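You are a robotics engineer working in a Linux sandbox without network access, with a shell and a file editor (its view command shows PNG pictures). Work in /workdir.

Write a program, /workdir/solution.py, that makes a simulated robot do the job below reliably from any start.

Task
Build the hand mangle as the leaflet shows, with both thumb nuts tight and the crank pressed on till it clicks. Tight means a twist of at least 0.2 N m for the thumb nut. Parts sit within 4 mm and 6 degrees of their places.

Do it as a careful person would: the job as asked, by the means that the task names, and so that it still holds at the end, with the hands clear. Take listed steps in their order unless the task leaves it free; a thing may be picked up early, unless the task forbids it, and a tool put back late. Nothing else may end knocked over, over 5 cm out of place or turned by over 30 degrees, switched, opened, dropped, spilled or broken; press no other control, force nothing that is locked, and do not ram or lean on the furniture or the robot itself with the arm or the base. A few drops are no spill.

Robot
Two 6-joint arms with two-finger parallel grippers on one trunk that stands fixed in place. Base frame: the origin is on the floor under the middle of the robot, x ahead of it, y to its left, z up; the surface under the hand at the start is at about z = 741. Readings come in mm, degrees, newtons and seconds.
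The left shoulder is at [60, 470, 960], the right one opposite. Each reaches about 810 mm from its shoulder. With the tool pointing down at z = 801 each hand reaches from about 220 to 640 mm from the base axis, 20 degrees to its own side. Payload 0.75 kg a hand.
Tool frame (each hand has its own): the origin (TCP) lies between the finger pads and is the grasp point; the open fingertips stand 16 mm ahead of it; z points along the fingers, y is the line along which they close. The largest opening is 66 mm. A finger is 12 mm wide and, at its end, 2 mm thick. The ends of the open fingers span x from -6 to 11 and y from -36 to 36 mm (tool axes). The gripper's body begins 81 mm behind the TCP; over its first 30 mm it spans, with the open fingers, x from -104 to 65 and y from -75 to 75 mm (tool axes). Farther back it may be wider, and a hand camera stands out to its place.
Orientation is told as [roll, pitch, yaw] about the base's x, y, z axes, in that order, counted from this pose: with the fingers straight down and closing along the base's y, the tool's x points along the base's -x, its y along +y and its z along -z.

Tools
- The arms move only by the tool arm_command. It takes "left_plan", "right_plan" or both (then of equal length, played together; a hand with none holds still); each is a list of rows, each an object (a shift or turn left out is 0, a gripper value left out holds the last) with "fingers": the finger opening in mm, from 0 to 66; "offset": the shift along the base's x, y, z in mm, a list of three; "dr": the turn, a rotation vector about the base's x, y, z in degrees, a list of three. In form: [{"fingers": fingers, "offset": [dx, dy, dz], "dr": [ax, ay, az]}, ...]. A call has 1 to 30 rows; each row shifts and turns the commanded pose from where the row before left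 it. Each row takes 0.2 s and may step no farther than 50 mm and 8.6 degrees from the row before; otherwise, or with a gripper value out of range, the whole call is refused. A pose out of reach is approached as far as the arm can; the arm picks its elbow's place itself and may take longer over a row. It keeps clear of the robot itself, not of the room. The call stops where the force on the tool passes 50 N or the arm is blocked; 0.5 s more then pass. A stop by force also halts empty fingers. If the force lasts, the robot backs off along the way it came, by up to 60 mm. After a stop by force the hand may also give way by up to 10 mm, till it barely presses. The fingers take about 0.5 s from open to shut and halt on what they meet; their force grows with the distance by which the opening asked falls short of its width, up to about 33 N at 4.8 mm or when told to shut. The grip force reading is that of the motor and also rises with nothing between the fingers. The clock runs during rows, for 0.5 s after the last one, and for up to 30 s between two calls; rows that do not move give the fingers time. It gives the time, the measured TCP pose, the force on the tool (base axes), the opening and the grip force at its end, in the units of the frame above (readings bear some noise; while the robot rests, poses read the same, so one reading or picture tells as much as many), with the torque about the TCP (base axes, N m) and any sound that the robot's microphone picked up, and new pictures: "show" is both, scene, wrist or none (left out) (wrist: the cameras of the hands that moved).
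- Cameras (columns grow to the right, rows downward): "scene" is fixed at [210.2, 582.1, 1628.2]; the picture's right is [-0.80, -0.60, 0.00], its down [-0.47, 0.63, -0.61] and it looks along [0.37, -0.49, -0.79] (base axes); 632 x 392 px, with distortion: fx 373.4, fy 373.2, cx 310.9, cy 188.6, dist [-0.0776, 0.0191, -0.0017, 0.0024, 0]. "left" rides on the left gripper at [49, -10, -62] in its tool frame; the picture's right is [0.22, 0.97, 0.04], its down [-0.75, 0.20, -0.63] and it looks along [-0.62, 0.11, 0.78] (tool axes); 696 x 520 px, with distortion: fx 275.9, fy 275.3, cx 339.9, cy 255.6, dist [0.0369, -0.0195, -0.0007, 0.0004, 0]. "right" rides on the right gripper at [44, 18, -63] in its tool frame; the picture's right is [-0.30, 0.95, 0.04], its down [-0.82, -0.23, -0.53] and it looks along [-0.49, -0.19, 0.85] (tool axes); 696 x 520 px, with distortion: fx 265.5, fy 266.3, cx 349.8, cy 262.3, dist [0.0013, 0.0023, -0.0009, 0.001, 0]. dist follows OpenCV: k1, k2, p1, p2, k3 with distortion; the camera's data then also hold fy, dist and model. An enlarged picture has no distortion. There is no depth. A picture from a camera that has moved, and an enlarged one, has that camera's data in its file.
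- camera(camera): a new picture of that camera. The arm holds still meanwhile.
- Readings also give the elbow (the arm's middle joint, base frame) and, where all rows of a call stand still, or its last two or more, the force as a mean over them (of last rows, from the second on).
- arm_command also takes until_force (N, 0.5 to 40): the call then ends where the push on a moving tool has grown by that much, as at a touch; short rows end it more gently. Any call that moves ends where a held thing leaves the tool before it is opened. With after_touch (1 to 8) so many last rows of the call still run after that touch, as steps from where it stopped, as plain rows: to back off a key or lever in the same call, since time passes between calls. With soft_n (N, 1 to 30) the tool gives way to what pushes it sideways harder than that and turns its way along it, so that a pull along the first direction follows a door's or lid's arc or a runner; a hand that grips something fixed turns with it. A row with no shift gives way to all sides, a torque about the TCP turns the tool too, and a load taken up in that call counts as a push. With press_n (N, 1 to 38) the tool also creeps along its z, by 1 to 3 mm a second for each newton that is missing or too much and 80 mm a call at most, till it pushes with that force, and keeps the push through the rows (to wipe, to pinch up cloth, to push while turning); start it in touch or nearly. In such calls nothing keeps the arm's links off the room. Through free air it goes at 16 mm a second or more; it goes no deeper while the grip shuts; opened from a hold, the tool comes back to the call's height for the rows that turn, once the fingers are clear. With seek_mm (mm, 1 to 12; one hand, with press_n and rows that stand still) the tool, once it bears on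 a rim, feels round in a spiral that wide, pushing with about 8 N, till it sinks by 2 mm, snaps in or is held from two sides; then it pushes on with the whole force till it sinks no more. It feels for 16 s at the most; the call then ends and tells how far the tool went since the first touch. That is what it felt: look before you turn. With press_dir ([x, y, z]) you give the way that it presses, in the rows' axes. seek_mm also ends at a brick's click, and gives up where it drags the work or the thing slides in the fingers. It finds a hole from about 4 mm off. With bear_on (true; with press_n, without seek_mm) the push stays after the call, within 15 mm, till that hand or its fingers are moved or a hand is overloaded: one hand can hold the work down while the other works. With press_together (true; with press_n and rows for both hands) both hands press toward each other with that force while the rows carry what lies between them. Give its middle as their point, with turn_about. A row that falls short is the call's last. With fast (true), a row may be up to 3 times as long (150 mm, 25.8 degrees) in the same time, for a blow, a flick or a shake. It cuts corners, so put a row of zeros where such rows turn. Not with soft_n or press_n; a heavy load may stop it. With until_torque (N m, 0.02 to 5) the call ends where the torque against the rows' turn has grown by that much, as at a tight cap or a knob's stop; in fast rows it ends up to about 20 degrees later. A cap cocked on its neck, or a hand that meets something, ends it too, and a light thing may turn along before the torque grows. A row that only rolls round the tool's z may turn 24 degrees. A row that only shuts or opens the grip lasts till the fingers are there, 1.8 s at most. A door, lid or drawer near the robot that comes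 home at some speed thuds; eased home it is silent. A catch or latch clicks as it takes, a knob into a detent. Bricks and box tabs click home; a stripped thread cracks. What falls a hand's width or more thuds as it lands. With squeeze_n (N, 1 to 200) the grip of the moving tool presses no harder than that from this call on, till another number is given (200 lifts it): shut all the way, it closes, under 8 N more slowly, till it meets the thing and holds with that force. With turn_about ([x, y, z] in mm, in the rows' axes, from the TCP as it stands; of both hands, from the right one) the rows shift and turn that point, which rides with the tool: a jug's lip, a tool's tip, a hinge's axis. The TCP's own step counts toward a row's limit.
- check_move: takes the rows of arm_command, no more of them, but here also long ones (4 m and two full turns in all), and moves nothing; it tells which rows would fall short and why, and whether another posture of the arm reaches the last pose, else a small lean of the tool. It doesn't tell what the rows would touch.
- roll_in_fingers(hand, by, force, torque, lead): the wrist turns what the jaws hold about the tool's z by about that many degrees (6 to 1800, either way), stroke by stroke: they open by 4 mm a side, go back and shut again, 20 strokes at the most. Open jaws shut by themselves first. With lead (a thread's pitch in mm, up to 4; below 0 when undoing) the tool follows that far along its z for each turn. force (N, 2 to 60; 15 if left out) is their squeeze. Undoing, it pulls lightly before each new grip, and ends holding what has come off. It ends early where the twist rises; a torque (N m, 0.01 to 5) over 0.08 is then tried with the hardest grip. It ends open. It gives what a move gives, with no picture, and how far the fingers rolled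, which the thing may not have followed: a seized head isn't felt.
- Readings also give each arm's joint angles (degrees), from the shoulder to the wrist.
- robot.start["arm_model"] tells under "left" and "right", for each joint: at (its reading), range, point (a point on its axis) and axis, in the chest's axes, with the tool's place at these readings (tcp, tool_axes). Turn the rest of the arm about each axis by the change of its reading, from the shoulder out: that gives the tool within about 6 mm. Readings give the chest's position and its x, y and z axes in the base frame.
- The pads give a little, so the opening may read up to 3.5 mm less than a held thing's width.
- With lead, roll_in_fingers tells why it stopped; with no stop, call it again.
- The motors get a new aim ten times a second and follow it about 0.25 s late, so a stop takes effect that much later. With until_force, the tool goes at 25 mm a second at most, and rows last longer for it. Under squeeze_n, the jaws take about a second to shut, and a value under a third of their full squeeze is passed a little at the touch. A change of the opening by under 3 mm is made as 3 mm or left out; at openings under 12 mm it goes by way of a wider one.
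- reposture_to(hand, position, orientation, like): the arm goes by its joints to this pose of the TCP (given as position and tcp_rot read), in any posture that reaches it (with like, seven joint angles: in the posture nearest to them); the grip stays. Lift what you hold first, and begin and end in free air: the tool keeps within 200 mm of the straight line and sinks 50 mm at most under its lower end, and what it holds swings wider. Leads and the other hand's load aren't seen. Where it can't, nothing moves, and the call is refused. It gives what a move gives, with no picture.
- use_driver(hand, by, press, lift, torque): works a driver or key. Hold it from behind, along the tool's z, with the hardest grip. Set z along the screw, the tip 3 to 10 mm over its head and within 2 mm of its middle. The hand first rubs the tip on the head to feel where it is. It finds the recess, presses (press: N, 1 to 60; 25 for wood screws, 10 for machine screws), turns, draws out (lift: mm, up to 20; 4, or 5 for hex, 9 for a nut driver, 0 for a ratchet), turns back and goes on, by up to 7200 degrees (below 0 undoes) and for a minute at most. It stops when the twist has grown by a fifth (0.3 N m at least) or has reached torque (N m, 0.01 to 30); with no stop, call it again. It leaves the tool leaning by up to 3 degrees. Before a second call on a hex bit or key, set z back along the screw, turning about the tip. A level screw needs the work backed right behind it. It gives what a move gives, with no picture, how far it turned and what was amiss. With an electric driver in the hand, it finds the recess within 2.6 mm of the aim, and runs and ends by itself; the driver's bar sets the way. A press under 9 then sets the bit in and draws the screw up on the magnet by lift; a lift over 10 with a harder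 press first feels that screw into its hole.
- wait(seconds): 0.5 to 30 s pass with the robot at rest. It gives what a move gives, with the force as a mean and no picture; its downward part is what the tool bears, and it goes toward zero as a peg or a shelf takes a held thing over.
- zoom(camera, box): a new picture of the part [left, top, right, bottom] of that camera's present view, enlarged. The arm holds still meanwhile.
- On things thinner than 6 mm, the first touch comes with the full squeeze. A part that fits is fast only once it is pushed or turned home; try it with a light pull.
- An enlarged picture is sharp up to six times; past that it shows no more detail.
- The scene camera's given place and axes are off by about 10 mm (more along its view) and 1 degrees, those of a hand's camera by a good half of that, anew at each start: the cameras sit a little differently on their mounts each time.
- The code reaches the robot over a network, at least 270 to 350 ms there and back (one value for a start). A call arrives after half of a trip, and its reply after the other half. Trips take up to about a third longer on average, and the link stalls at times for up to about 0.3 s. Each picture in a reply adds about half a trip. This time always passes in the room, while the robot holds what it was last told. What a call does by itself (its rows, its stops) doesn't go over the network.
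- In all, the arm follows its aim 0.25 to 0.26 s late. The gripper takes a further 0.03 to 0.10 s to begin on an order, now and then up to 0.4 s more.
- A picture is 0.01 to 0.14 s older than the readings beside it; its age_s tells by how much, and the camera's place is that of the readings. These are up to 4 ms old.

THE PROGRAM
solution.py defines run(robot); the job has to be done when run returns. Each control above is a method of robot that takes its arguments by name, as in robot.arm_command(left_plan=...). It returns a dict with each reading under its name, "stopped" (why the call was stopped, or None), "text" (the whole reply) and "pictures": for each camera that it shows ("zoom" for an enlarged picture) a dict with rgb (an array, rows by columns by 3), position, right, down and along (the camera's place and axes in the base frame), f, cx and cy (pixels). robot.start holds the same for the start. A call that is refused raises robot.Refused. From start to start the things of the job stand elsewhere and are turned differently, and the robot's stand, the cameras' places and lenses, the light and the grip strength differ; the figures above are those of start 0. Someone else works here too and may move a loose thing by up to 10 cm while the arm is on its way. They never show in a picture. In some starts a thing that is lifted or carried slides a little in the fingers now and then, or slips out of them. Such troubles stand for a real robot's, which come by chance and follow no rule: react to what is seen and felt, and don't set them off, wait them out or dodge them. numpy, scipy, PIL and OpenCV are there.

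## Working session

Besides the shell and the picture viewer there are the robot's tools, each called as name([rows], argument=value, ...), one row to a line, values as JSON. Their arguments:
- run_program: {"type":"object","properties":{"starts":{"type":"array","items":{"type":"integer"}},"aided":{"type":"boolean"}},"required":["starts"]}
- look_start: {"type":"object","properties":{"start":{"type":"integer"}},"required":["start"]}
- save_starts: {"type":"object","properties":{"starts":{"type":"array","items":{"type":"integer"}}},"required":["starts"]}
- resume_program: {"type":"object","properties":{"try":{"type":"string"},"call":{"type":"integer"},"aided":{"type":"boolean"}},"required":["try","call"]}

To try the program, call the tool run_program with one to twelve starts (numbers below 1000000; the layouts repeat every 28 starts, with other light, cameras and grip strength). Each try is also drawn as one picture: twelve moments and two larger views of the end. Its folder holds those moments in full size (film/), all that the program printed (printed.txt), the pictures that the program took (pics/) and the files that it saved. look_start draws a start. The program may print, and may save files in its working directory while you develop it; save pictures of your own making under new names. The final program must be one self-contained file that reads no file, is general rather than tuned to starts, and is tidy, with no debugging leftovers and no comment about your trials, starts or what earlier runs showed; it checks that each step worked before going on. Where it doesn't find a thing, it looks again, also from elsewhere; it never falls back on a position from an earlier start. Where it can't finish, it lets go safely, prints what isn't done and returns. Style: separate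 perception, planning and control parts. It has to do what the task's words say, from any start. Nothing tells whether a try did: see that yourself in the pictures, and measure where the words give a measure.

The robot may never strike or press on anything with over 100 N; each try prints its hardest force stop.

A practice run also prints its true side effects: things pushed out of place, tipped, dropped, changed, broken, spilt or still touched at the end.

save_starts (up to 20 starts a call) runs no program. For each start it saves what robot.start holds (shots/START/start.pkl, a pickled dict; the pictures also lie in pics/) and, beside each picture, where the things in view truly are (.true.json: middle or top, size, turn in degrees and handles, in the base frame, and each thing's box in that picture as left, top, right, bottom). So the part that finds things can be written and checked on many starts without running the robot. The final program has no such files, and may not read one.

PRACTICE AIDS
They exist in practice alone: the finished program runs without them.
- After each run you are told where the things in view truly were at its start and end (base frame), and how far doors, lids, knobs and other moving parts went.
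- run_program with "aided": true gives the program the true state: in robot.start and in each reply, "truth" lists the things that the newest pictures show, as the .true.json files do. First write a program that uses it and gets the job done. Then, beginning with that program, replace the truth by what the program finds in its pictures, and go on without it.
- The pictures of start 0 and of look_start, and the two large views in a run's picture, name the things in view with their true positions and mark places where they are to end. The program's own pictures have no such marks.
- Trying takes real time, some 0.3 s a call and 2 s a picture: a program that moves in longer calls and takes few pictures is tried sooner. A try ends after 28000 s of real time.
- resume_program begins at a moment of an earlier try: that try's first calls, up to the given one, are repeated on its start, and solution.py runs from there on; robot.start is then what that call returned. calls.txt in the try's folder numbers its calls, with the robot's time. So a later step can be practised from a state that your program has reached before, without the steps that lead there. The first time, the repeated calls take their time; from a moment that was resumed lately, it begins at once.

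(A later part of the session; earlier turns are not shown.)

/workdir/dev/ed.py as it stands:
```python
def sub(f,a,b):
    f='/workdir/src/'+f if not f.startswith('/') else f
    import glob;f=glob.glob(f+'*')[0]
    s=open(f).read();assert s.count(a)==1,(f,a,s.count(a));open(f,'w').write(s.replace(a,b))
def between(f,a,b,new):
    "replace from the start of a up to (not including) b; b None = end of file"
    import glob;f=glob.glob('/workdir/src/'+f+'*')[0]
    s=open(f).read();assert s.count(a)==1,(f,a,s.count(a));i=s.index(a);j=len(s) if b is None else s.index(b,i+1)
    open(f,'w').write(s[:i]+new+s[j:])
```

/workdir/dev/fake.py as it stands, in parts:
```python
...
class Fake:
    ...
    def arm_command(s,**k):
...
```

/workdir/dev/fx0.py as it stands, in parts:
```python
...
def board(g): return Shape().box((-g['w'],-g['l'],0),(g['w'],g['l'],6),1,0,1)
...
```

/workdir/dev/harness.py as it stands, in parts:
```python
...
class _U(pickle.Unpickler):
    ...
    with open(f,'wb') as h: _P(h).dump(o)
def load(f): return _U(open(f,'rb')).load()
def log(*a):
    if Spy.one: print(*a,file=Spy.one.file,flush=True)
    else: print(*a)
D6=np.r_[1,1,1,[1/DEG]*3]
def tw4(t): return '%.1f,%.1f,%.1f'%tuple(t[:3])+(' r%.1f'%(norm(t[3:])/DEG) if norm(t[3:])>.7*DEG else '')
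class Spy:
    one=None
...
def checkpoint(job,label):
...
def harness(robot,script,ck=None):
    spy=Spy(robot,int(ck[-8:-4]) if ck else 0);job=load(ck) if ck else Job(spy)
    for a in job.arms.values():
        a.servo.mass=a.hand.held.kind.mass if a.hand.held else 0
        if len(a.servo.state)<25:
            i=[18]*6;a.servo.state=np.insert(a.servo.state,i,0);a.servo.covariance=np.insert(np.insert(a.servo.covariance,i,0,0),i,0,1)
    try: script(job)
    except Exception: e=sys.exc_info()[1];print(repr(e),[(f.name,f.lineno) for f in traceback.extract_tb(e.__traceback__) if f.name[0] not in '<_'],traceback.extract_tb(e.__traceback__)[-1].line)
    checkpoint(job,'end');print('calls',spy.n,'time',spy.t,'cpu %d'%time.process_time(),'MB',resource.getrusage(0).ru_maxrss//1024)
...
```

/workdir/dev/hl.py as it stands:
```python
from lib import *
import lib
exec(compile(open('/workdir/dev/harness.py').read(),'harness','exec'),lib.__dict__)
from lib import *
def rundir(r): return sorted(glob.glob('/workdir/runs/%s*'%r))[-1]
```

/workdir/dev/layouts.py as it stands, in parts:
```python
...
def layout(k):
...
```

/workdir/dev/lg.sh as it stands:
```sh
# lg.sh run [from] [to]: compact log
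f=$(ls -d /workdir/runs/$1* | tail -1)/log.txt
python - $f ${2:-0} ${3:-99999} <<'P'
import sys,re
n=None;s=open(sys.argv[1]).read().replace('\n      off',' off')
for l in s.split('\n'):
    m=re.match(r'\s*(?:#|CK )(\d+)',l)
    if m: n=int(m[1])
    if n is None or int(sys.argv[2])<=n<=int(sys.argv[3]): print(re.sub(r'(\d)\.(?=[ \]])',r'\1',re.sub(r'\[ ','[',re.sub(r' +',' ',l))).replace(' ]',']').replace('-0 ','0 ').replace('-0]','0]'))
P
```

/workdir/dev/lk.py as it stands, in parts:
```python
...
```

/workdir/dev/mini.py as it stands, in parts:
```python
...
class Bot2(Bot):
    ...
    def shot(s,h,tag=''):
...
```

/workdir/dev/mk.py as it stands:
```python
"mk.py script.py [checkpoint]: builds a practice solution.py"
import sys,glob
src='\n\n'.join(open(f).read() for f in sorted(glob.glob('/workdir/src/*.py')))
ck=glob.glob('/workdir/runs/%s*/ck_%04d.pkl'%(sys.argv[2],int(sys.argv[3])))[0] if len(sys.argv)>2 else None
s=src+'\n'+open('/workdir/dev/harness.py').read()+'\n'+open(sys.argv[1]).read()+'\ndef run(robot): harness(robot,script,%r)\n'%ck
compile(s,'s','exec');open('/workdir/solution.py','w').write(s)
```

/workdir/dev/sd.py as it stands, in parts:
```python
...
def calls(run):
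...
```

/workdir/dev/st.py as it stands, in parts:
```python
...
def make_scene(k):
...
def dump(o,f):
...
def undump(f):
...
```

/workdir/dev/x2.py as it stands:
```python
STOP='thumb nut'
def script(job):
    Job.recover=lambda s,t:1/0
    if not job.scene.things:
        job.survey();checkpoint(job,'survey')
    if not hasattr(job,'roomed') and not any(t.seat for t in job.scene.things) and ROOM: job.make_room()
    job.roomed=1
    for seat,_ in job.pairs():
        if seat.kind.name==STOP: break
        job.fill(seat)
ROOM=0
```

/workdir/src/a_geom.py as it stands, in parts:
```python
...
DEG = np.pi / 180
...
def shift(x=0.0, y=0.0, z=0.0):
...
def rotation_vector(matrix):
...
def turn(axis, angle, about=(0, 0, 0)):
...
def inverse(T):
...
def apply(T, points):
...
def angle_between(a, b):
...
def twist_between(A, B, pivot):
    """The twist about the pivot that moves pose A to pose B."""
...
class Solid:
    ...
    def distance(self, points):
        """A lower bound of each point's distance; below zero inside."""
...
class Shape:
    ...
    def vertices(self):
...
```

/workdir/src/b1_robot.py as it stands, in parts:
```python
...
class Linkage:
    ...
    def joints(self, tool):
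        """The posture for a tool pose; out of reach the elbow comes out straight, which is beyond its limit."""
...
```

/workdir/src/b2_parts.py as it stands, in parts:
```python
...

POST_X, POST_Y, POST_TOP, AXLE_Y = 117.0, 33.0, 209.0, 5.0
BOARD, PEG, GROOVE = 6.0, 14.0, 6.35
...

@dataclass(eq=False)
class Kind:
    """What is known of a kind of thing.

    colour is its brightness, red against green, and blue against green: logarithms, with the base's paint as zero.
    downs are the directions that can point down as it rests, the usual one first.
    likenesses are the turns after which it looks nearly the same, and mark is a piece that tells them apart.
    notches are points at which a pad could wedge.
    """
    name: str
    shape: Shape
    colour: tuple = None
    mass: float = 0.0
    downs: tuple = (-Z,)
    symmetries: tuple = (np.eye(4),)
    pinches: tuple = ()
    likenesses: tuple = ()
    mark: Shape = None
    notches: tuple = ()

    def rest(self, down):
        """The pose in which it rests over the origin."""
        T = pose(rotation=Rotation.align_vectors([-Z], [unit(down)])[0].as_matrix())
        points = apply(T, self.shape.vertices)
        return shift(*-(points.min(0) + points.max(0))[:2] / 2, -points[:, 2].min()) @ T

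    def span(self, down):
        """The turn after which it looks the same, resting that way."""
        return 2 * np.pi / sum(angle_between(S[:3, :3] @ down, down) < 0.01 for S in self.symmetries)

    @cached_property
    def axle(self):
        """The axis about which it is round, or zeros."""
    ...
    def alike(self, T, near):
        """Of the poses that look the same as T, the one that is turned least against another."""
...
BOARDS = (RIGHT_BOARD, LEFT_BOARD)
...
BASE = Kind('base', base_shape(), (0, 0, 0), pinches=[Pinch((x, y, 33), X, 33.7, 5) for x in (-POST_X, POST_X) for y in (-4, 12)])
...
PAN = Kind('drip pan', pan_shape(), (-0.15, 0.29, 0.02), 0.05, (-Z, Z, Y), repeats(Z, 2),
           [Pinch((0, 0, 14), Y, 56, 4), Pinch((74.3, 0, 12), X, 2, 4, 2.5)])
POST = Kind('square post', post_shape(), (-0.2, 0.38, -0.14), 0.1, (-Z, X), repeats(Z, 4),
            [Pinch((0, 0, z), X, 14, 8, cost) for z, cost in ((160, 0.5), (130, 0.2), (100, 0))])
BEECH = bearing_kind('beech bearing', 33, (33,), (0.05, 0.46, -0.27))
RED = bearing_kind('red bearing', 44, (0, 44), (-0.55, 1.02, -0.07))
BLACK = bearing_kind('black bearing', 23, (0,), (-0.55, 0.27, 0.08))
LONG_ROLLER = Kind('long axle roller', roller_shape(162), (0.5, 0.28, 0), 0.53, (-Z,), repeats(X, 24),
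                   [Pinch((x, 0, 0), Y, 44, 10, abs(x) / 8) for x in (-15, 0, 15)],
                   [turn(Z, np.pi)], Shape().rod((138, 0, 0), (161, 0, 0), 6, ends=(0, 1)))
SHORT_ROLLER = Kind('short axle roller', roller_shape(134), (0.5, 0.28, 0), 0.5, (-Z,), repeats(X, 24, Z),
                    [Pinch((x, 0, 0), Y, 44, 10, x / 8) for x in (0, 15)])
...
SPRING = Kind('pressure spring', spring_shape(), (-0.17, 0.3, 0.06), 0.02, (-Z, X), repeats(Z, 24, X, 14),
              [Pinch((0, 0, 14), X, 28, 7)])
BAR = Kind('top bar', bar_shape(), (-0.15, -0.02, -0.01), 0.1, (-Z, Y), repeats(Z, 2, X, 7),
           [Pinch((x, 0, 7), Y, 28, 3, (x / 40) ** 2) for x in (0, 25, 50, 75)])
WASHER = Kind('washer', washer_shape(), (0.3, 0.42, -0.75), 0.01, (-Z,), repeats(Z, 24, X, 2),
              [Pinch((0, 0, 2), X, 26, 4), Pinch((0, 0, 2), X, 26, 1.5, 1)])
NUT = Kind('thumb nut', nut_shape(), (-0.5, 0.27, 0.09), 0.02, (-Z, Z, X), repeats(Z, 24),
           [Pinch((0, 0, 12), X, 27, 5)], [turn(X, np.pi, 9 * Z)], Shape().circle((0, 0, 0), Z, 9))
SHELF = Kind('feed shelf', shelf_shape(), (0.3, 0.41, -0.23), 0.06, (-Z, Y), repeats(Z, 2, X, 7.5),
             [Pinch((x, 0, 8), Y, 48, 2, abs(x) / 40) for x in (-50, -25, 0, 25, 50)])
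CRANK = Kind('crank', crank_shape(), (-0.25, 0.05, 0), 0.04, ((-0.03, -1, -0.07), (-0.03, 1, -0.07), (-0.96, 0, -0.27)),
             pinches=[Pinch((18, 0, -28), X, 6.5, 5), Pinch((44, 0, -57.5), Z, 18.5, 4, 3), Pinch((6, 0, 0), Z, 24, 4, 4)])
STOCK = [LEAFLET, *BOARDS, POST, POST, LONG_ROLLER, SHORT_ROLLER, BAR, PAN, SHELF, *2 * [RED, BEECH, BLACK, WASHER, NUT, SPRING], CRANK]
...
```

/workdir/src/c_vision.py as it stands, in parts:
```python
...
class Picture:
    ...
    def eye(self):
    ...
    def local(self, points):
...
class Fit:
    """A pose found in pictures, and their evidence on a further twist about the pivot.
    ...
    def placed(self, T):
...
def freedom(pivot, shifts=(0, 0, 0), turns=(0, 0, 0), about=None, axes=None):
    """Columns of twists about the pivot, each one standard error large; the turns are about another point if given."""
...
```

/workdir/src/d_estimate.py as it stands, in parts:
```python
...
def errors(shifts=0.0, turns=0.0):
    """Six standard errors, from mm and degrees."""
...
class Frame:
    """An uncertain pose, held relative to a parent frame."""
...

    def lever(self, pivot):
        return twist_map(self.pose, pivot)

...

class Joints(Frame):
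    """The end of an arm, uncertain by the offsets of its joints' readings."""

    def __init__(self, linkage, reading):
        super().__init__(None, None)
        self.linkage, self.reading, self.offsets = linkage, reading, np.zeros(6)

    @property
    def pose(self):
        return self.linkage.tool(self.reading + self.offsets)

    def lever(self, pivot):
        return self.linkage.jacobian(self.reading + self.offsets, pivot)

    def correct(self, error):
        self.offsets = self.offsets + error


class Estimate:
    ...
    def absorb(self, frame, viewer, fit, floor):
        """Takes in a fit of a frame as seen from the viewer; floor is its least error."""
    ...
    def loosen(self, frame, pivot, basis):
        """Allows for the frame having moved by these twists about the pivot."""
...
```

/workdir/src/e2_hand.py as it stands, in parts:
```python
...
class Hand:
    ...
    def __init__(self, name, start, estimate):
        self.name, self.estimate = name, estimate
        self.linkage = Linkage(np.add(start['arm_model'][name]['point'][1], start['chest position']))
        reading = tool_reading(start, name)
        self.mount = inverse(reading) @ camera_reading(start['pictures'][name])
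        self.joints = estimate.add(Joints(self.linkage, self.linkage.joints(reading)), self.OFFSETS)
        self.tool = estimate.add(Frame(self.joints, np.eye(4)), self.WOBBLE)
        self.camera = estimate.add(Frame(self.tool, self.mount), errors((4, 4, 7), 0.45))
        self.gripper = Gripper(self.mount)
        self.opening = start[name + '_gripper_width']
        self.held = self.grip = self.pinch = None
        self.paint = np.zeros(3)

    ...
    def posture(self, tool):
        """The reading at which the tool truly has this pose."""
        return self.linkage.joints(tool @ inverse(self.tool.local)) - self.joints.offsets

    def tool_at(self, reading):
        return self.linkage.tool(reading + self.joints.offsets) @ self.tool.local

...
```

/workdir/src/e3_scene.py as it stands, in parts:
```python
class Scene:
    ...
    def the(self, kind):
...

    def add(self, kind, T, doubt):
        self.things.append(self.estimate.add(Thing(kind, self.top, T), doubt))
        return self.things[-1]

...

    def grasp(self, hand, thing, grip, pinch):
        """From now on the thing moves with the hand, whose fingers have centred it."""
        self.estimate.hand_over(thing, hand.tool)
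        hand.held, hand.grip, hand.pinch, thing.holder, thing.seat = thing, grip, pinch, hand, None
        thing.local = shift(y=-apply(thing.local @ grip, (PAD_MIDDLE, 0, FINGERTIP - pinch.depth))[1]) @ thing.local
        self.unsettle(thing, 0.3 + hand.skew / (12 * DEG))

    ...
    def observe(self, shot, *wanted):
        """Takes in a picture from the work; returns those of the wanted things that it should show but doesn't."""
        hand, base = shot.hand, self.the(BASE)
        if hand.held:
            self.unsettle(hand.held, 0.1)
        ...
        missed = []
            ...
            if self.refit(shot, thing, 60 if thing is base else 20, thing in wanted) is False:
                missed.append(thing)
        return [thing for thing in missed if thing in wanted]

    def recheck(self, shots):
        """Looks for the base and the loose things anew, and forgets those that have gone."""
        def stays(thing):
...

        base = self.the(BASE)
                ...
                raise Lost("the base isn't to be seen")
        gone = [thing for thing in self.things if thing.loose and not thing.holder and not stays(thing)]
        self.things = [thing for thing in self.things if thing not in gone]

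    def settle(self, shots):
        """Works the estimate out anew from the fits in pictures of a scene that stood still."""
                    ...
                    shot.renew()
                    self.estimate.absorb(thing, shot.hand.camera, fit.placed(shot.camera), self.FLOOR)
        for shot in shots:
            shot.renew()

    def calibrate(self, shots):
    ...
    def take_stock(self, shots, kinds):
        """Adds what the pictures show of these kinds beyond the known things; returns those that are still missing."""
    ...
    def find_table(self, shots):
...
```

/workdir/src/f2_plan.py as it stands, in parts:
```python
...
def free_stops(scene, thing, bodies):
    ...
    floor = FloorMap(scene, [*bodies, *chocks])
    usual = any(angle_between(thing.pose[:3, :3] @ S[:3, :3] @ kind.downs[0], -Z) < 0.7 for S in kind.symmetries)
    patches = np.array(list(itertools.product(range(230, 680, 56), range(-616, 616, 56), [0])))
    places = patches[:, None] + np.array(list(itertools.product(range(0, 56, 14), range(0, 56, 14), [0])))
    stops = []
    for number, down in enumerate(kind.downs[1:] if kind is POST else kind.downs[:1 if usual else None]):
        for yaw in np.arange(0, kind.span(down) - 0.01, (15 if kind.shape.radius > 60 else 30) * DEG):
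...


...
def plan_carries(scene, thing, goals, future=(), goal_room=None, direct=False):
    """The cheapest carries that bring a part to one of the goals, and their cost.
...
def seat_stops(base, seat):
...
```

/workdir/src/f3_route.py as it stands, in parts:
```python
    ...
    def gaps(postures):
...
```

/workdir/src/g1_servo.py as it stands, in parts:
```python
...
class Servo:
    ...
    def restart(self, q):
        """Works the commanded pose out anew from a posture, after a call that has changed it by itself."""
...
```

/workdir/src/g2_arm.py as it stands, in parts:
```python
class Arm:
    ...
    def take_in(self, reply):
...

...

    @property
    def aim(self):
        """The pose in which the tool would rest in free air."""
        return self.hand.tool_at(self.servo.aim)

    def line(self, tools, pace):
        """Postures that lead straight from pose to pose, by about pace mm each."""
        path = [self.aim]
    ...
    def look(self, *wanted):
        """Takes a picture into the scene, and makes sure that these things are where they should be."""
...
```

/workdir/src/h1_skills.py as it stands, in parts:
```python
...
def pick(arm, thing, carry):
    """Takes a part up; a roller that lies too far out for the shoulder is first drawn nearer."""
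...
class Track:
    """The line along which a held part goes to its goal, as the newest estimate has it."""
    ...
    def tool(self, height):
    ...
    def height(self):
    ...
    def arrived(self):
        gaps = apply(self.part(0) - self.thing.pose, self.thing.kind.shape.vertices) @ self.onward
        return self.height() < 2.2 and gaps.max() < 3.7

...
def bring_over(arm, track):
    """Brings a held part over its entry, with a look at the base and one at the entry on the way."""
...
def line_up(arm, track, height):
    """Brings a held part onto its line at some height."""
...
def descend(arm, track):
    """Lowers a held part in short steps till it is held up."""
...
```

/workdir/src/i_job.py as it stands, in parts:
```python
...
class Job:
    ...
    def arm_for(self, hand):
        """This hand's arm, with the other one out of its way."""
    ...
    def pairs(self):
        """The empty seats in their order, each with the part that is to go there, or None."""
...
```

```bash
cd /workdir/dev && cat > st3.py <<'E'
from st import *
for k in map(int,sys.argv[1:]):
    S,shots=make_scene(k);miss=S.take_stock(shots,STOCK);S.settle(shots);S.find_table(shots);L=layout(k);E=[];N=[]
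    off=apply(S.the(BASE).pose,(0,0,48.5))-L[0]['centre']
    for th in S.things[1:]:
        v=apply(th.pose,(th.kind.shape.vertices.min(0)+th.kind.shape.vertices.max(0))/2)
        d=[v-off-x['centre'] for x in L if x['name'].endswith(th.kind.name)]
        if d and min(map(norm,d))<25: E.append(min(d,key=norm));N.append(th.kind.name)
    E=np.array(E)
    print(k,len(E),[m.name for m in miss],'off',off.round(),'rms',np.sqrt((E**2).mean(0)).round(1),'max',abs(E).max(0).round(1),N[abs(E[:,2]).argmax()],*[(rotation_vector(h.joints.parent.pose)/DEG)[:2] for h in S.hands.values() if h.joints.parent],flush=True);dump(S,f'scene_{k}.pkl')
E
export OMP_NUM_THREADS=1 OPENBLAS_NUM_THREADS=1; (python st3.py 0 2 & python st3.py 1 3; wait)
python - <<'E'
from ed import *
between('d_','class Joints','    def lever(self, pivot):\n        return self.linkage','''class Joints(Frame):
    """The end of an arm, uncertain by the offsets of its joints' readings; the parent is the shoulder's stand."""

    def __init__(self, parent, linkage, reading):
        super().__init__(parent, None)
        self.linkage, self.reading, self.offsets = linkage, reading, np.zeros(6)

    @property
    def footing(self):
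        """The true pose of the frame in which the arm is read."""
        return self.parent.pose @ shift(*-self.linkage.shoulder)

    @property
    def pose(self):
        return self.footing @ self.linkage.tool(self.reading + self.offsets)

''')
sub('e2','''        self.joints = estimate.add(Joints(self.linkage,''','''        stand = estimate.add(Frame(None, shift(*self.linkage.shoulder)), errors(3, (0.45, 0.45, 0)))
        self.joints = estimate.add(Joints(stand, self.linkage,''')
sub('e2','self.linkage.joints(tool @ inverse(self.tool.local))','self.linkage.joints(inverse(self.joints.footing) @ tool @ inverse(self.tool.local))')
sub('e2','return self.linkage.tool(reading +','return self.joints.footing @ self.linkage.tool(reading +')
sub('e3','''    def grasp(self''','''    def ground(self, thing):
        """Takes in that a loose thing rests on the table or on a board, where it lies nearly so."""
        kind, middle = thing.kind, thing.middle
        on_board = any(board.solids[0].distance(np.r_[middle[:2], self.level + 1][None])[0] < 0 for board in self.things if board.kind in BOARDS)
        rise = self.level + BOARD * on_board + apply(kind.rest(kind.downs[0]), kind.shape.middle)[2] - middle[2]
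        if thing.loose and thing.tilt < 10 * DEG and abs(rise) < 9 and kind not in (WASHER, CRANK):
            self.estimate.absorb(thing, self.top, Fit(shift(z=rise) @ thing.pose, middle, np.diag(errors(Z))), errors(0.3))

    def grasp(self''')
sub('e3','''                    self.estimate.absorb(thing, shot.hand.camera, fit.placed(shot.camera), self.FLOOR)
''','''                    self.estimate.absorb(thing, shot.hand.camera, fit.placed(shot.camera), self.FLOOR)
            for thing in self.things:
                self.ground(thing)
''')
sub('e2','''    @property
    def solids(self):''','''    @property
    def tilt(self):
        """Its angle against the way in which it usually lies."""
        return min(angle_between((self.pose @ S)[:3, :3] @ self.kind.downs[0], -Z) for S in self.kind.symmetries)

    @property
    def solids(self):''')
sub('f2','''    usual = any(angle_between(thing.pose[:3, :3] @ S[:3, :3] @ kind.downs[0], -Z) < 0.7 for S in kind.symmetries)
''','')
sub('f2','1 if usual else None','1 if thing.tilt < 0.7 else None')
E
(python st3.py 0 2 5 8 15 & python st3.py 1 3 6 13 18; wait)
```

```text
1 15 [] off [ 2.  0. -3.] rms [0.8 0.7 1.3] max [1.7 1.7 2.9] drip pan
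0 15 [] off [-5.  1.  0.] rms [1.4 0.9 1.6] max [2.1 1.7 3.1] beech bearing
2 15 [] off [ 3.  5. -0.] rms [1.  0.7 3.4] max [2.2 1.2 9.5] long axle roller
3 15 [] off [-5. -1. -8.] rms [1.1 0.6 1.8] max [2.  1.2 3.8] beech bearing
1 15 [] off [2. 0. 1.] rms [0.5 0.7 0.9] max [1.  1.6 1.9] feed shelf [ 0.04 -0.35] [-0.16 -0.03]
0 15 [] off [-5. -2.  1.] rms [0.5 0.7 1. ] max [1.  1.2 2.4] drip pan [-0.37  0.07] [-0.22 -0.49]
2 15 [] off [4. 9. 2.] rms [2.2 1.4 1.7] max [3.7 2.9 6. ] long axle roller [ 0.67 -0.23] [ 0.27 -0.2 ]
3 15 [] off [-3. -1. -2.] rms [0.7 0.5 1.2] max [1.7 1.  3.8] drip pan [ 0.17 -0.59] [-0.31 -0.38]
6 15 [] off [ 6. -6. -0.] rms [3.6 1.3 1.2] max [5.1 2.6 3.4] drip pan [-0.04 -0.08] [ 0.05 -0.1 ]
5 15 [] off [ 2. -0.  1.] rms [0.7 0.8 1.3] max [1.4 1.8 2.9] long axle roller [-0.09 -0.22] [ 0.03 -0.48]
13 15 [] off [ 5. -5. -0.] rms [3.1 1.5 1. ] max [5.4 3.  2.8] long axle roller [-0.05  0.27] [ 0.03 -0.16]
8 15 [] off [3. 2. 1.] rms [0.7 0.7 1.4] max [1.3 1.4 3.1] drip pan [0.08 0.74] [ 0.07 -0.12]
18 15 [] off [ 2.  0. -2.] rms [0.6 0.5 0.9] max [1.3 0.9 2.8] drip pan [-0.03  0.01] [ 0.07 -0.3 ]
15 15 [] off [ 3. -2.  1.] rms [2.3 0.9 1.4] max [3.7 1.8 4.1] long axle roller [-0.08 -0.36] [0.09 0.02]
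```

```bash
cd /workdir/dev && cat > t1.py <<'E'
from st import *
from collections import defaultdict
Z_=defaultdict(list)
for k in (0,1,2,3,5,6,8,13,15,18):
    S=undump(f'scene_{k}.pkl')
    for th in S.things:
        if th.loose: Z_[th.kind.name].append(th.middle[2]-S.level-apply(th.kind.rest(th.kind.downs[0]),th.kind.shape.middle)[2])
for n,z in Z_.items(): print(n,np.round(z,0).astype(int))
print(LONG_ROLLER.rest(-Z))
E
python t1.py; cat fp.py
```

```text
square post [5 6 6 5 6 5 5 6 5 5 6 6 6 6 5 6 5 6 5 6]
long axle roller [6 5 0 5 3 5 5 4 2 5]
short axle roller [5 6 7 5 6 5 5 5 5 6]
top bar [5 5 6 6 5 5 6 6 6 6]
drip pan [ 3  4  5 -3  4  4  4  5  4  3]
feed shelf [ 3  3  0  5  5  2  6 -1  6  3]
red bearing [ 0  6  6  6  0  6  0  6  5  3  6  6  6  0  0  6 -1  6  6 -1]
beech bearing [ 0  0 -1  2  0  0  0  2  5  3  0  0  6  2  6  0  0  0  0  3]
black bearing [ 6 -1 -1 -1  0  5  6  0 -1  5  5  6  5  0  6  6 -1  5 -1  6]
washer [14 15 15 15 15 15 14 15 14 14 14 13 14 14 15 15 15 14 15 14]
thumb nut [-1  5  5 -1  5  5  5  5 -1 -1 -1 -1  0 -1 -1  5 -1  0 -1 -1]
pressure spring [ 7 -1  5  6  6  6  6  6  6 -1  6 -1  7 -1  6  5  7  8  6  5]
crank [ 6 -2 -1 -2  1 -1 -1 -1  4  3]
[[  1.   0.   0. -14.]
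 [  0.   1.   0.   0.]
 [  0.   0.   1.  22.]
 [  0.   0.   0.   1.]]
from zm import *
import io,contextlib
def gather(runs,kind,maxd=200,every=1):
    obs=[];last=None
    for run in runs:
        for f in sorted(glob.glob(rundir(run)+'/look_*.pkl'))[::every]:
            S,shot,w=load(f)
            if not any(t.kind is kind for t in w): continue
            if kind is not BASE and w[0].holder and last==(run,S.things.index(w[0])): continue
            last=(run,S.things.index(w[0])) if w[0].holder else None
            with contextlib.redirect_stdout(io.StringIO()): S.observe(shot,*w)
            for t in w:
                if t.kind is kind and norm(t.skin-shot.eye,axis=1).min()<maxd: obs.append([[shot],t.pose,S.bodies(t)])
    return obs
def matches(sh,obs):
    return [int(100*refine_pose(p,sh,T,T,T[:3,3],freedom(T[:3,3],2,2),s).match) for p,T,s in obs]
```

```bash
cd /workdir/dev && python - <<'E'
from ed import *
between('e3','    def ground','    def grasp','''    def ground(self, thing):
        """Takes in that a loose thing rests on the table or on a board, where it lies nearly so."""
        kind, middle = thing.kind, thing.middle
        shadow = apply(thing.pose, kind.shape.vertices) * (1, 1, 0) + (self.level + 1) * Z
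        on_board = np.any([self.the(board).solids[0].distance(shadow) < 0 for board in BOARDS], 0).mean()
        rise = self.level + BOARD * on_board + apply(kind.rest(kind.downs[0]), kind.shape.middle)[2] - middle[2]
        if on_board in (0, 1) and thing.tilt < 10 * DEG and abs(rise) < 9 and kind not in (WASHER, CRANK):
            self.estimate.absorb(thing, self.top, Fit(shift(z=rise) @ thing.pose, middle, np.diag(errors(2 * Z))), errors())

''')
sub('e3','''            for thing in self.things:
                self.ground(thing)''','''            for thing in self.lying():
                self.ground(thing)''')
sub('e3','''    def add(self''','''    def lying(self):
        return [thing for thing in self.things if thing.loose and not thing.holder]

    def add(self''')
sub('e3','for thing in self.things if thing.loose and not thing.holder and not stays(thing)','for thing in self.lying() if not stays(thing)')
sub('e3','''                missed.append(thing)
''','''                missed.append(thing)
            elif thing in wanted and thing in self.lying():
                self.ground(thing)
''')
sub('/workdir/dev/harness.py','''        a.servo.mass=a.hand.held.kind.mass if a.hand.held else 0
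        if len(a.servo.state)<25:
            i=[18]*6;a.servo.state=np.insert(a.servo.state,i,0);a.servo.covariance=np.insert(np.insert(a.servo.covariance,i,0,0),i,0,1)
''','''        pass
''')
sub('/workdir/dev/harness.py','''def load(f): return _U(open(f,'rb')).load()''','''def load(f):
    o=_U(open(f,'rb')).load();S=o.scene if isinstance(o,Job) else o[0]
    for h in S.hands.values():
        if h.joints.parent is None:
            h.joints.parent=S.estimate.add(Frame(None,shift(*h.linkage.shoulder)),errors(3,(.45,.45,0)))
            for t in S.lying(): S.estimate.loosen(t,t.middle,freedom(t.middle,(0,0,5)));S.ground(t)
    return o''')
E
python mk.py x2.py 030 570
```

```text
(no output)
```

resume_program(try="030_start2", call=570, aided=true)

```text
start 2: the program ran to its end; ended at 1198 s after 117 calls; force stops 0; side effects: none; picture: runs/031_start2/film.png
truly, at the start (base frame, mm): mangle base middle [539.0, -49.0, 789.0], turned -99.0 degrees; drip pan middle [596.0, 171.0, 757.0], turned 175.0 degrees; feed shelf middle [367.0, 31.0, 748.0], turned 154.0 degrees; top bar middle [512.0, 233.0, 754.0], turned 176.0 degrees; long axle roller middle [529.0, 393.0, 769.0], turned 85.0 degrees; short axle roller middle [521.0, 318.0, 769.0], turned 85.0 degrees; square post middle [552.0, -264.0, 844.0], turned 88.0 degrees; beech bearing middle [681.0, -395.0, 757.0], turned -162.0 degrees; red bearing middle [463.0, -319.0, 769.0], turned 58.0 degrees; black bearing middle [469.0, -234.0, 758.0], turned 104.0 degrees; pressure spring middle [360.0, -325.0, 761.0], turned 144.0 degrees; thick washer middle [366.0, -383.0, 757.0], turned -93.0 degrees; square post middle [548.0, -315.0, 844.0], turned 79.0 degrees; beech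 bearing middle [418.0, -577.0, 757.0], turned 28.0 degrees; red bearing middle [328.0, -127.0, 763.0], turned 148.0 degrees; black bearing middle [398.0, -110.0, 752.0], turned -167.0 degrees
truly, at the end (base frame, mm): mangle base middle [463.0, -23.0, 789.0], turned -86.0 degrees; drip pan middle [468.0, -23.0, 763.0], turned 94.0 degrees; feed shelf middle [498.0, 495.0, 748.0], turned 179.0 degrees; top bar middle [498.0, -21.0, 921.0], turned 94.0 degrees; long axle roller middle [471.0, -38.0, 818.0], turned -176.0 degrees; short axle roller middle [470.0, -24.0, 863.0], turned 4.0 degrees; square post middle [490.0, 95.0, 850.0], turned -177.0 degrees; beech bearing middle [476.0, 95.0, 802.0], turned -87.0 degrees; red bearing middle [491.0, -139.0, 841.0], turned -87.0 degrees; black bearing middle [491.0, -139.0, 874.0], turned -86.0 degrees; thick washer middle [491.0, 96.0, 930.0], turned 35.0 degrees; square post middle [505.0, -138.0, 850.0], turned 4.0 degrees; beech bearing middle [491.0, -139.0, 802.0], turned -87.0 degrees; red bearing middle [476.0, 94.0, 841.0], turned -86.0 degrees; black bearing middle [476.0, 94.0, 874.0], turned -86.0 degrees; pressure spring middle [490.0, 95.0, 900.0], turned 15.0 degrees
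calls 687 time 1197.2 cpu 12 MB 202
```

```bash
cd /workdir/dev && bash lg.sh 031 | grep -E "^(PICK|PUT|CK| seated| arrived| miss)|washer\*" | cut -c1-150
```

```text
CK 570 bar
PICK bar left pinch (25, 0, 7) skew [0 0] lean 29/30 from [515.2 239.2 747.6] to [500.3 -14.9 910.9] seat t1021
PUT bar left pinch (25, 0, 7) skew [0 0] lean 29/30 from [513.9 240.8 773.6] to [500.5 -14.9 910.9] seat t1037
 miss 1.4 h 3.0 1.1,0.4,-0.0
 arrived False h 14.3 [4.6 2.3 14.4 0.2 -0.7 0]
 miss 0.7 h -15.0 0.5,-0.5,0.0
 arrived True h 0.5 [1.4 1.8 0.5 0 -0.5 -0.1]
 arrived True h 0.5 [1.4 1.8 0.5 0 -0.5 -0.1]
 seated [2.2 2.1 0.8 -0.2 -0.2 0]
CK 602 washer
PICK washer right pinch (0, 0, 2) skew [0 0] lean 43/44 from [370.4 -379.2 753.2] to [492.8 101.8 927.3] seat t1077
 #612 washer* 82/102 d2.9,1.3 e(4,2,-1) | washer 71/105 d2.5,0.5 | nut 57/138 | nut 62/93
PUT washer right pinch (0, 0, 2) skew [0 0] lean 43/42 from [371.6 -378.8 787.6] to [492.8 101.8 927.3] seat t1091
 #615 base 77>81/165 d2.7,0.1 | washer* 82/107 d1.3,1.0 e(4,6,-3)
 #617 base 71>72/84 d1.2,0.1 | washer* 75>76/104 d0.5,0.7 e(1,7,-3) | post 94/24 d1.9,0.3 | short 77/54 | bar 76/73
 #619 base 68/86 | washer* 78/104 e(2,8,-3) | short 61/78 | bar 84/40 | black 72/35
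 #621 base 64/90 | washer* 82/104 e(2,7,-4) | short 62/88 | bar 75/47 | black 59/34
 miss 0.5 h 0.5 0.1,-0.5,0.0
 #624 base 64/98 | washer* 82/94 e(2,8,-5) | post 94/31 | short 59/93 | bar 69/62 | black 47/31
 arrived False h 3.4 [-0.9 1.2 3.4 0.6 1 -0.1]
 #626 base 71/93 | washer* 80/104 e(2,7,-6) | short 64/88 | bar 70/48 | black 53/31
 miss 1.7 h -4.8 1.5,-0.4,0.0 r0.8
 #628 base 66/92 | washer* 80/104 e(2,8,-6) | short 60/85 | bar 65/55 | black 51/31
 miss 1.8 h -4.9 1.7,0.3,0.0 r1.0
 #630 base 67/91 | washer* 80/104 e(2,8,-6) | short 62/84 | bar 65/53 | black 47/31
 miss 1.8 h -5.1 1.7,0.6,0.0 r1.1
 #632 base 67/95 | washer* 80/105 e(2,7,-6) | post 98/27 | short 63/87 | bar 65/56 | black 53/34
 arrived False h 9.8 [0 1.8 9.8 0.6 1 -0.1]
 #634 base 67/88 | washer* 81/103 e(3,7,-5) | post 43/25 | short 59/85 | bar 75/52 | black 64/32
 miss 2.2 h -7.6 -2.0,-0.7,0.0 r0.9
 #636 base 71/89 | washer* 79>80/105 e(3,7,-6) | post 96/25 | short 56/83 | bar 72/54 | black 57/33
 miss 1.5 h -7.8 -1.2,-0.7,0.0
 #638 base 64/89 | washer* 81/105 e(3,8,-6) | post 94/25 | short 60/82 | bar 72/49 | black 61/34
 miss 1.2 h -5.9 -1.2,0.1,0.0
 #641 base 78/94 | washer* 84/94 e(3,7,-7) | post 96/32 | short 53/89 | bar 67/73 | black 55/31
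 arrived True h 2.1 [-1.1 1 2.2 0.6 0.8 0.2]
 arrived True h 2.1 [-1.1 1 2.2 0.6 0.8 0.2]
 seated [-0.6 2.1 -0.7 -0.7 -2.1 0]
CK 645 washer
PICK washer right pinch (0, 0, 2) skew [0 0] lean 9/7 from [368.1 -444.3 755.2] to [507.6 -132.5 928.4] seat t1139
 #654 washer* 70>73/94 d0.5,3.1 e? | nut 59/137 | nut 63/80
PUT washer right pinch (0, 0, 2) skew [0 0] lean 9/10 from [370.6 -442 788.2] to [507.4 -132.7 928.4] seat t1154
 #656 base 83/63 | washer* 78>77/92 d0.2,1.4 e?
 #658 base 92/181 | washer* 68>72/91 e? | post 89/57 | bar 84/221 d2.3,0.3 | black 67/89 d1.0,0.1
 #660 base 91/217 | washer* 67>75/94 d3.9,5.3 e? | post 74/27 | short 71/91 | bar 88/282 d1.2,0.7 | black 76/86
 #662 base 91/212 | washer* 69>70/92 d0.3,0.8 e? | post 45/26 | short 72/102 | bar 90/278 | red 64/29 | black 66/72
 miss 2.7 h 3.6 1.4,-2.3,0.0 r0.9
 #664 base 89/212 | washer* 67/92 d0.6,1.1 e? | short 73/108 | bar 84/275 | black 68/66
 miss 0.6 h 3.8 0.2,-0.4,-0.0 r1.3
 #667 base 90/211 | washer* 72>76/86 d0.2,1.0 e? | post 43/23 | short 74/106 | bar 89/190 | black 85/63
 arrived False h 13.4 [-1.6 2.4 13.6 2.2 2 0.1]
 #669 base 90/210 | washer* 65>67/92 e? | short 80/100 | bar 91/275 | black 78/69
 miss 1.7 h 0.1 1.4,-1.1,0.0
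 #671 base 90/213 | washer* 69>70/92 e? | short 75/99 | bar 86/265 | black 82/66
 miss 2.1 h 1.2 -1.1,1.7,0.0
 #673 base 89/210 | washer* 68>70/89 e? | short 75/101 | bar 86/273 | black 81/69
 miss 1.2 h 0.5 -1.0,0.7,-0.0
 #676 base 89/207 | washer* 68>72/89 e? | post 69/29 | short 70/105 | bar 87/185 | black 79/67
 arrived False h 13.8 [-1.3 0.1 13.8 1.2 0.9 0]
 #678 base 89/222 | washer* 68>69/90 e? | post 55/28 | short 90/97 | bar 89/279 | red 80/35 | black 67/71
 miss 1.6 h 1.2 0.6,-1.4,0.0
 #680 base 89/214 | washer* 63>64/89 e? | short 86/100 | bar 88/275 | red 82/23 | black 74/68
 miss 0.8 h -1.0 0.3,0.7,-0.0
 #683 base 87/212 | washer* 66>70/76 e? | post 66/38 | short 87/106 | bar 90/271 | black 81/70
 arrived True h -1.2 [0.7 -0.4 -1.2 0.6 0.1 0.1]
 arrived True h -1.2 [0.7 -0.4 -1.2 0.6 0.1 0.1]
 seated [-0.6 1.6 -1.2 0.3 0.4 0]
CK 687 end
```

```bash
cd /workdir/dev && python lk.py 031 624 632 667 676 >/dev/null
```

```text
(no output)
```

View /workdir/m.png

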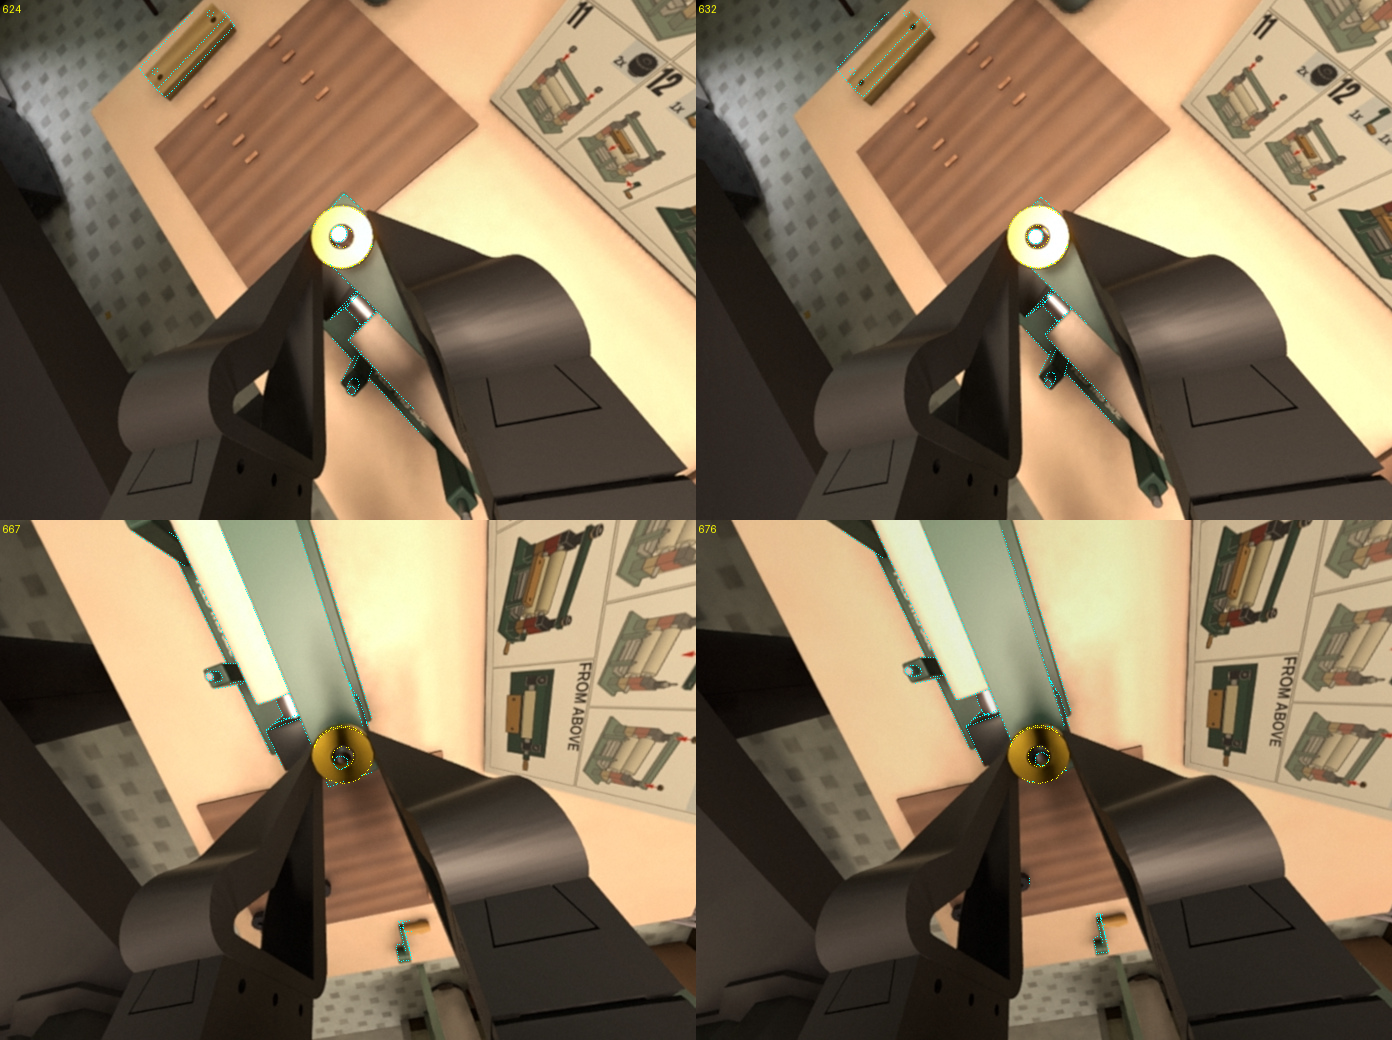

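```bash
cd /workdir/dev && cat > t1.py <<'E'
from sd import *
seen=set()
for n,name,k,r in calls('031'):
    if name=='camera':
        for x in r['truth']:
            key=(x['name'],tuple(x.get('foot_top_z',())),x.get('size',[0])[-1])
            if key not in seen and (n>680 or 'washer' in x['name'] and n in(624,632,641,667,676)): seen.add(key);print(n,key)
job=load(rundir('031')+'/ck_0687.pkl');S=job.scene
for t in S.things:
    if t.seat: print(t.kind.name,twist_between(t.kind.alike(t.seat.place,t.local),t.local,t.local[:3,3])*D6, apply(t.local,(0,0,195)) if t.kind is POST else '')
E
python t1.py; python lk.py 031 658 687 -3 >/dev/null; cat lk.py
```

```text
624 ('thick washer', (935.0, 940.0), 4.0)
632 ('thick washer', (942.0, 947.0), 4.0)
667 ('thick washer', (928.0, 932.0), 4.0)
683 ('mangle base', (741.0, 838.0), 97.0)
683 ('drip pan', (753.0, 773.0), 20.0)
683 ('feed shelf', (741.0, 756.0), 15.0)
683 ('top bar', (914.0, 928.0), 14.0)
683 ('long axle roller', (792.0, 844.0), 296.0)
683 ('short axle roller', (832.0, 893.0), 268.0)
683 ('square post', (753.0, 948.0), 195.0)
683 ('beech bearing', (786.0, 819.0), 33.0)
683 ('red bearing', (819.0, 863.0), 44.0)
683 ('black bearing', (863.0, 886.0), 23.0)
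683 ('pressure spring', (886.0, 914.0), 28.0)
square post [ 0.   0.4 -1.8 -0.3 -0.1 -0.1] [116.8  34.4 207.2]
square post [-0.3 -0.1 -2.1 -0.5  0.2 -0.2] [-116.5   34.8  206.9]
long axle roller [0.8 1.7 0.1 0.  0.2 0. ] 
short axle roller [ 0.5  0.8  0.5  0.  -0.1  0.1] 
top bar [ 0.7  1.2 -1.3 -0.4  0.1  0. ] 
drip pan [ 0.  -0.6 -0.7 -0.5 -0.3 -0. ] 
red bearing [ 0.2  1.   0.7 -0.1 -0.1  0.3] 
red bearing [-0.9  1.1  0.3 -0.3  0.8 -0.2] 
beech bearing [-1.6  0.9  0.3  0.3  1.  -0.3] 
beech bearing [-0.2  0.6  0.6  0.   0.3 -0.3] 
black bearing [ 0.6  1.2 -0.   0.5  0.   0.1] 
black bearing [ 0.   1.1  0.7 -0.9  0.3 -0.4] 
washer [-0.7  1.8 -1.2 -0.7 -2.2 -0. ] 
washer [-0.6  1.6 -1.2  0.3  0.4 -0. ] 
pressure spring [ 0.6  1.6 -0.8 -0.6  0.2 -0. ] 
pressure spring [-0.6  1.5 -0.7 -0.7 -0.9 -0. ] 
"lk.py run n n n: redo looks and draw"
from hl import *
ims=[];a=[x for x in sys.argv[2:] if x[0]!='-'];sc=2 if '-2' in sys.argv else 1
for n in a:
    S,shot,w=load(rundir(sys.argv[1])+'/look_%04d.pkl'%int(n))
    if '-b' not in sys.argv: S.observe(shot,*w)
    im=cv2.resize(shot.rgb,None,fx=sc,fy=sc,interpolation=cv2.INTER_CUBIC)
    for t in S.things if '-n' not in sys.argv else []:
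        if t.kind in FIXTURES: continue
        for x,y in np.rint((Outline(shot,t.kind.shape,t.pose,S.bodies(t),900).pixels+.5)*sc-.5).astype(int): im[y,x]=(255,255,0) if t.holder else (0,255,255)
    if sc==2:
        c=shot.pixels(shot.hand.tool.pose[:3,3]+15*shot.hand.tool.pose[:3,2]);im=cv2.getRectSubPix(im,(600,520),tuple(np.rint(c*2)+.5))
    ims.append(im)
mont(ims,min(2,len(ims)) if len(ims)<5 else 3,'../m.png',a)
```

View /workdir/m.png

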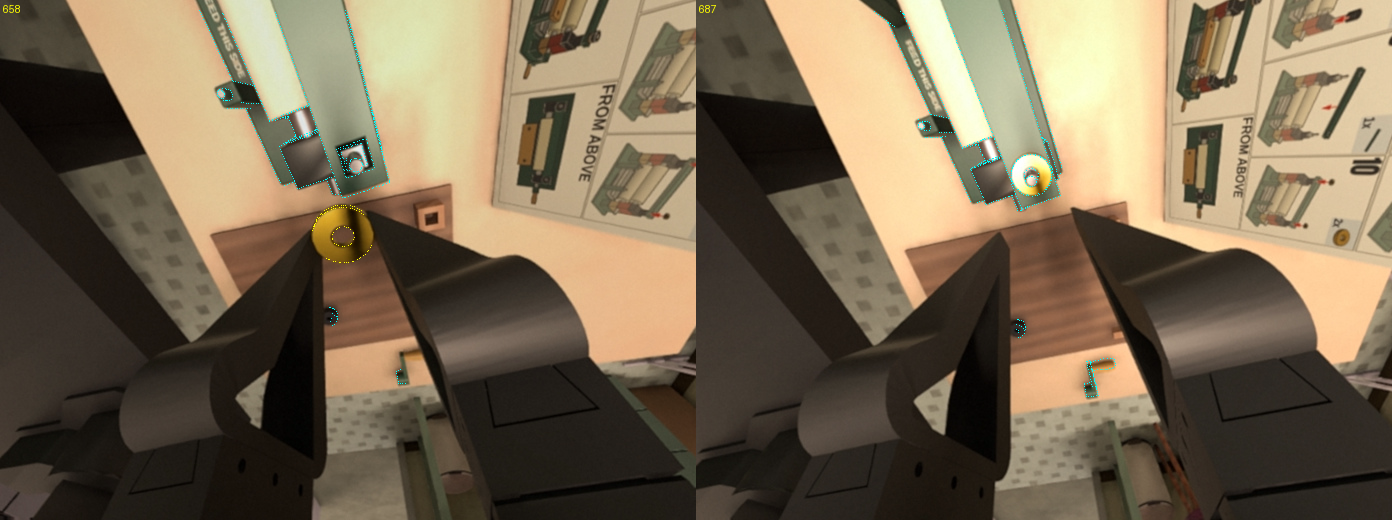

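```bash
cd /workdir/dev && python - <<'E'
from ed import *
sub('b2','POST_X, POST_Y, POST_TOP, AXLE_Y = 117.0, 33.0, 209.0, 5.0','POST_X, POST_Y, POST_TOP, AXLE_Y = 117.0, 33.5, 207.0, 5.5')
between('b2','@dataclass(eq=False)\nclass Seat',None,'''@dataclass(eq=False)
class Seat:
    """Where a part goes on the base, and the shift that would take it just clear of there.

    guide is the kind of part that it meets first. entries are the poses, against its place, in which it can be let go,
    and spare is how far short of them will do.
    """
    kind: Kind
    place: np.ndarray
    way: np.ndarray
    guide: Kind = None
    entries: tuple = (np.eye(4),)
    spare: float = 2.0


def leaflet_steps():
    """The seats of each step, in the leaflet's order."""
    def pair(kind, z, *entry):
        return [Seat(kind, shift(x, POST_Y, z), (POST_TOP + 1 - z) * Z, POST, *entry) for x in (-POST_X, POST_X)]

    def roller(kind, z, bearing):
        return [Seat(kind, shift(0, AXLE_Y, z), 9 * Z, bearing)]

    pan = Seat(PAN, shift(0, AXLE_Y, 12), 5 * Z)
    posts = [Seat(POST, shift(x, POST_Y, 12), 32 * Z, spare=3) for x in (-POST_X, POST_X)]
    bar = Seat(BAR, shift(0, POST_Y, 172.5), (POST_TOP - 171) * Z, POST)
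    crank = Seat(CRANK, shift(149.5, AXLE_Y, 77.3), 13 * X, LONG_ROLLER, [turn(X, angle * DEG) for angle in range(-120, 121, 30)])
    shelf = Seat(SHELF, shift(0, -50, 84), 13 * Z, None, [shift(z=4) @ turn(X, 12 * DEG)])
    return [[pan], posts, pair(BEECH, 44.5), roller(LONG_ROLLER, 77.3, BEECH), pair(RED, 77.5), roller(SHORT_ROLLER, 121.3, RED),
            pair(BLACK, 121.5), pair(SPRING, 144.5, [shift(z=2)], 6), [bar], pair(WASHER, 186.5, [shift(z=3)], 6),
            pair(NUT, 190.5, [shift(z=10)], 4), [crank], [shelf]]
''')
sub('h1','return self.height() < 2.2 and gaps.max() < 3.7','return max(self.height(), gaps.max() - 1.5) < self.seat.spare')
sub('/workdir/dev/harness.py','''    for a in job.arms.values():
        pass
''','''    for a,b in zip(sum(job.steps,[]),sum(leaflet_steps(),[])): a.__dict__.update(b.__dict__)
''')
E
cat > x3.py <<'E'
def script(job):
    S=job.scene;seat=job.pairs()[1][0];thing=job.pairs()[1][1]
    plan=lambda: plan_carries(S,thing,seat_stops(S.the(BASE).pose,seat))[0][0]
    while not thing.holder:
        c=plan();arm=job.arm_for(c.hand);pick(arm,thing,c)
    checkpoint(job,'picked')
    c=plan();tr=Track(S,thing,c);bring_over(arm,tr);line_up(arm,tr,tr.length+4)
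    job.tr,job.c=tr,c;checkpoint(job,'lined')
    descend(arm,tr);arm.look(thing);tr.arrived()
    checkpoint(job,'down')
    r=arm.robot.arm_command(right_plan=[{}]*2,press_n=8,seek_mm=4,press_dir=[0,0,-1]);print(r['text'][:500])
    arm.take_in(r);arm.servo.restart(arm.reading);arm.look(thing);tr.arrived()
E
python mk.py x3.py 031 687
```

```text
(no output)
```

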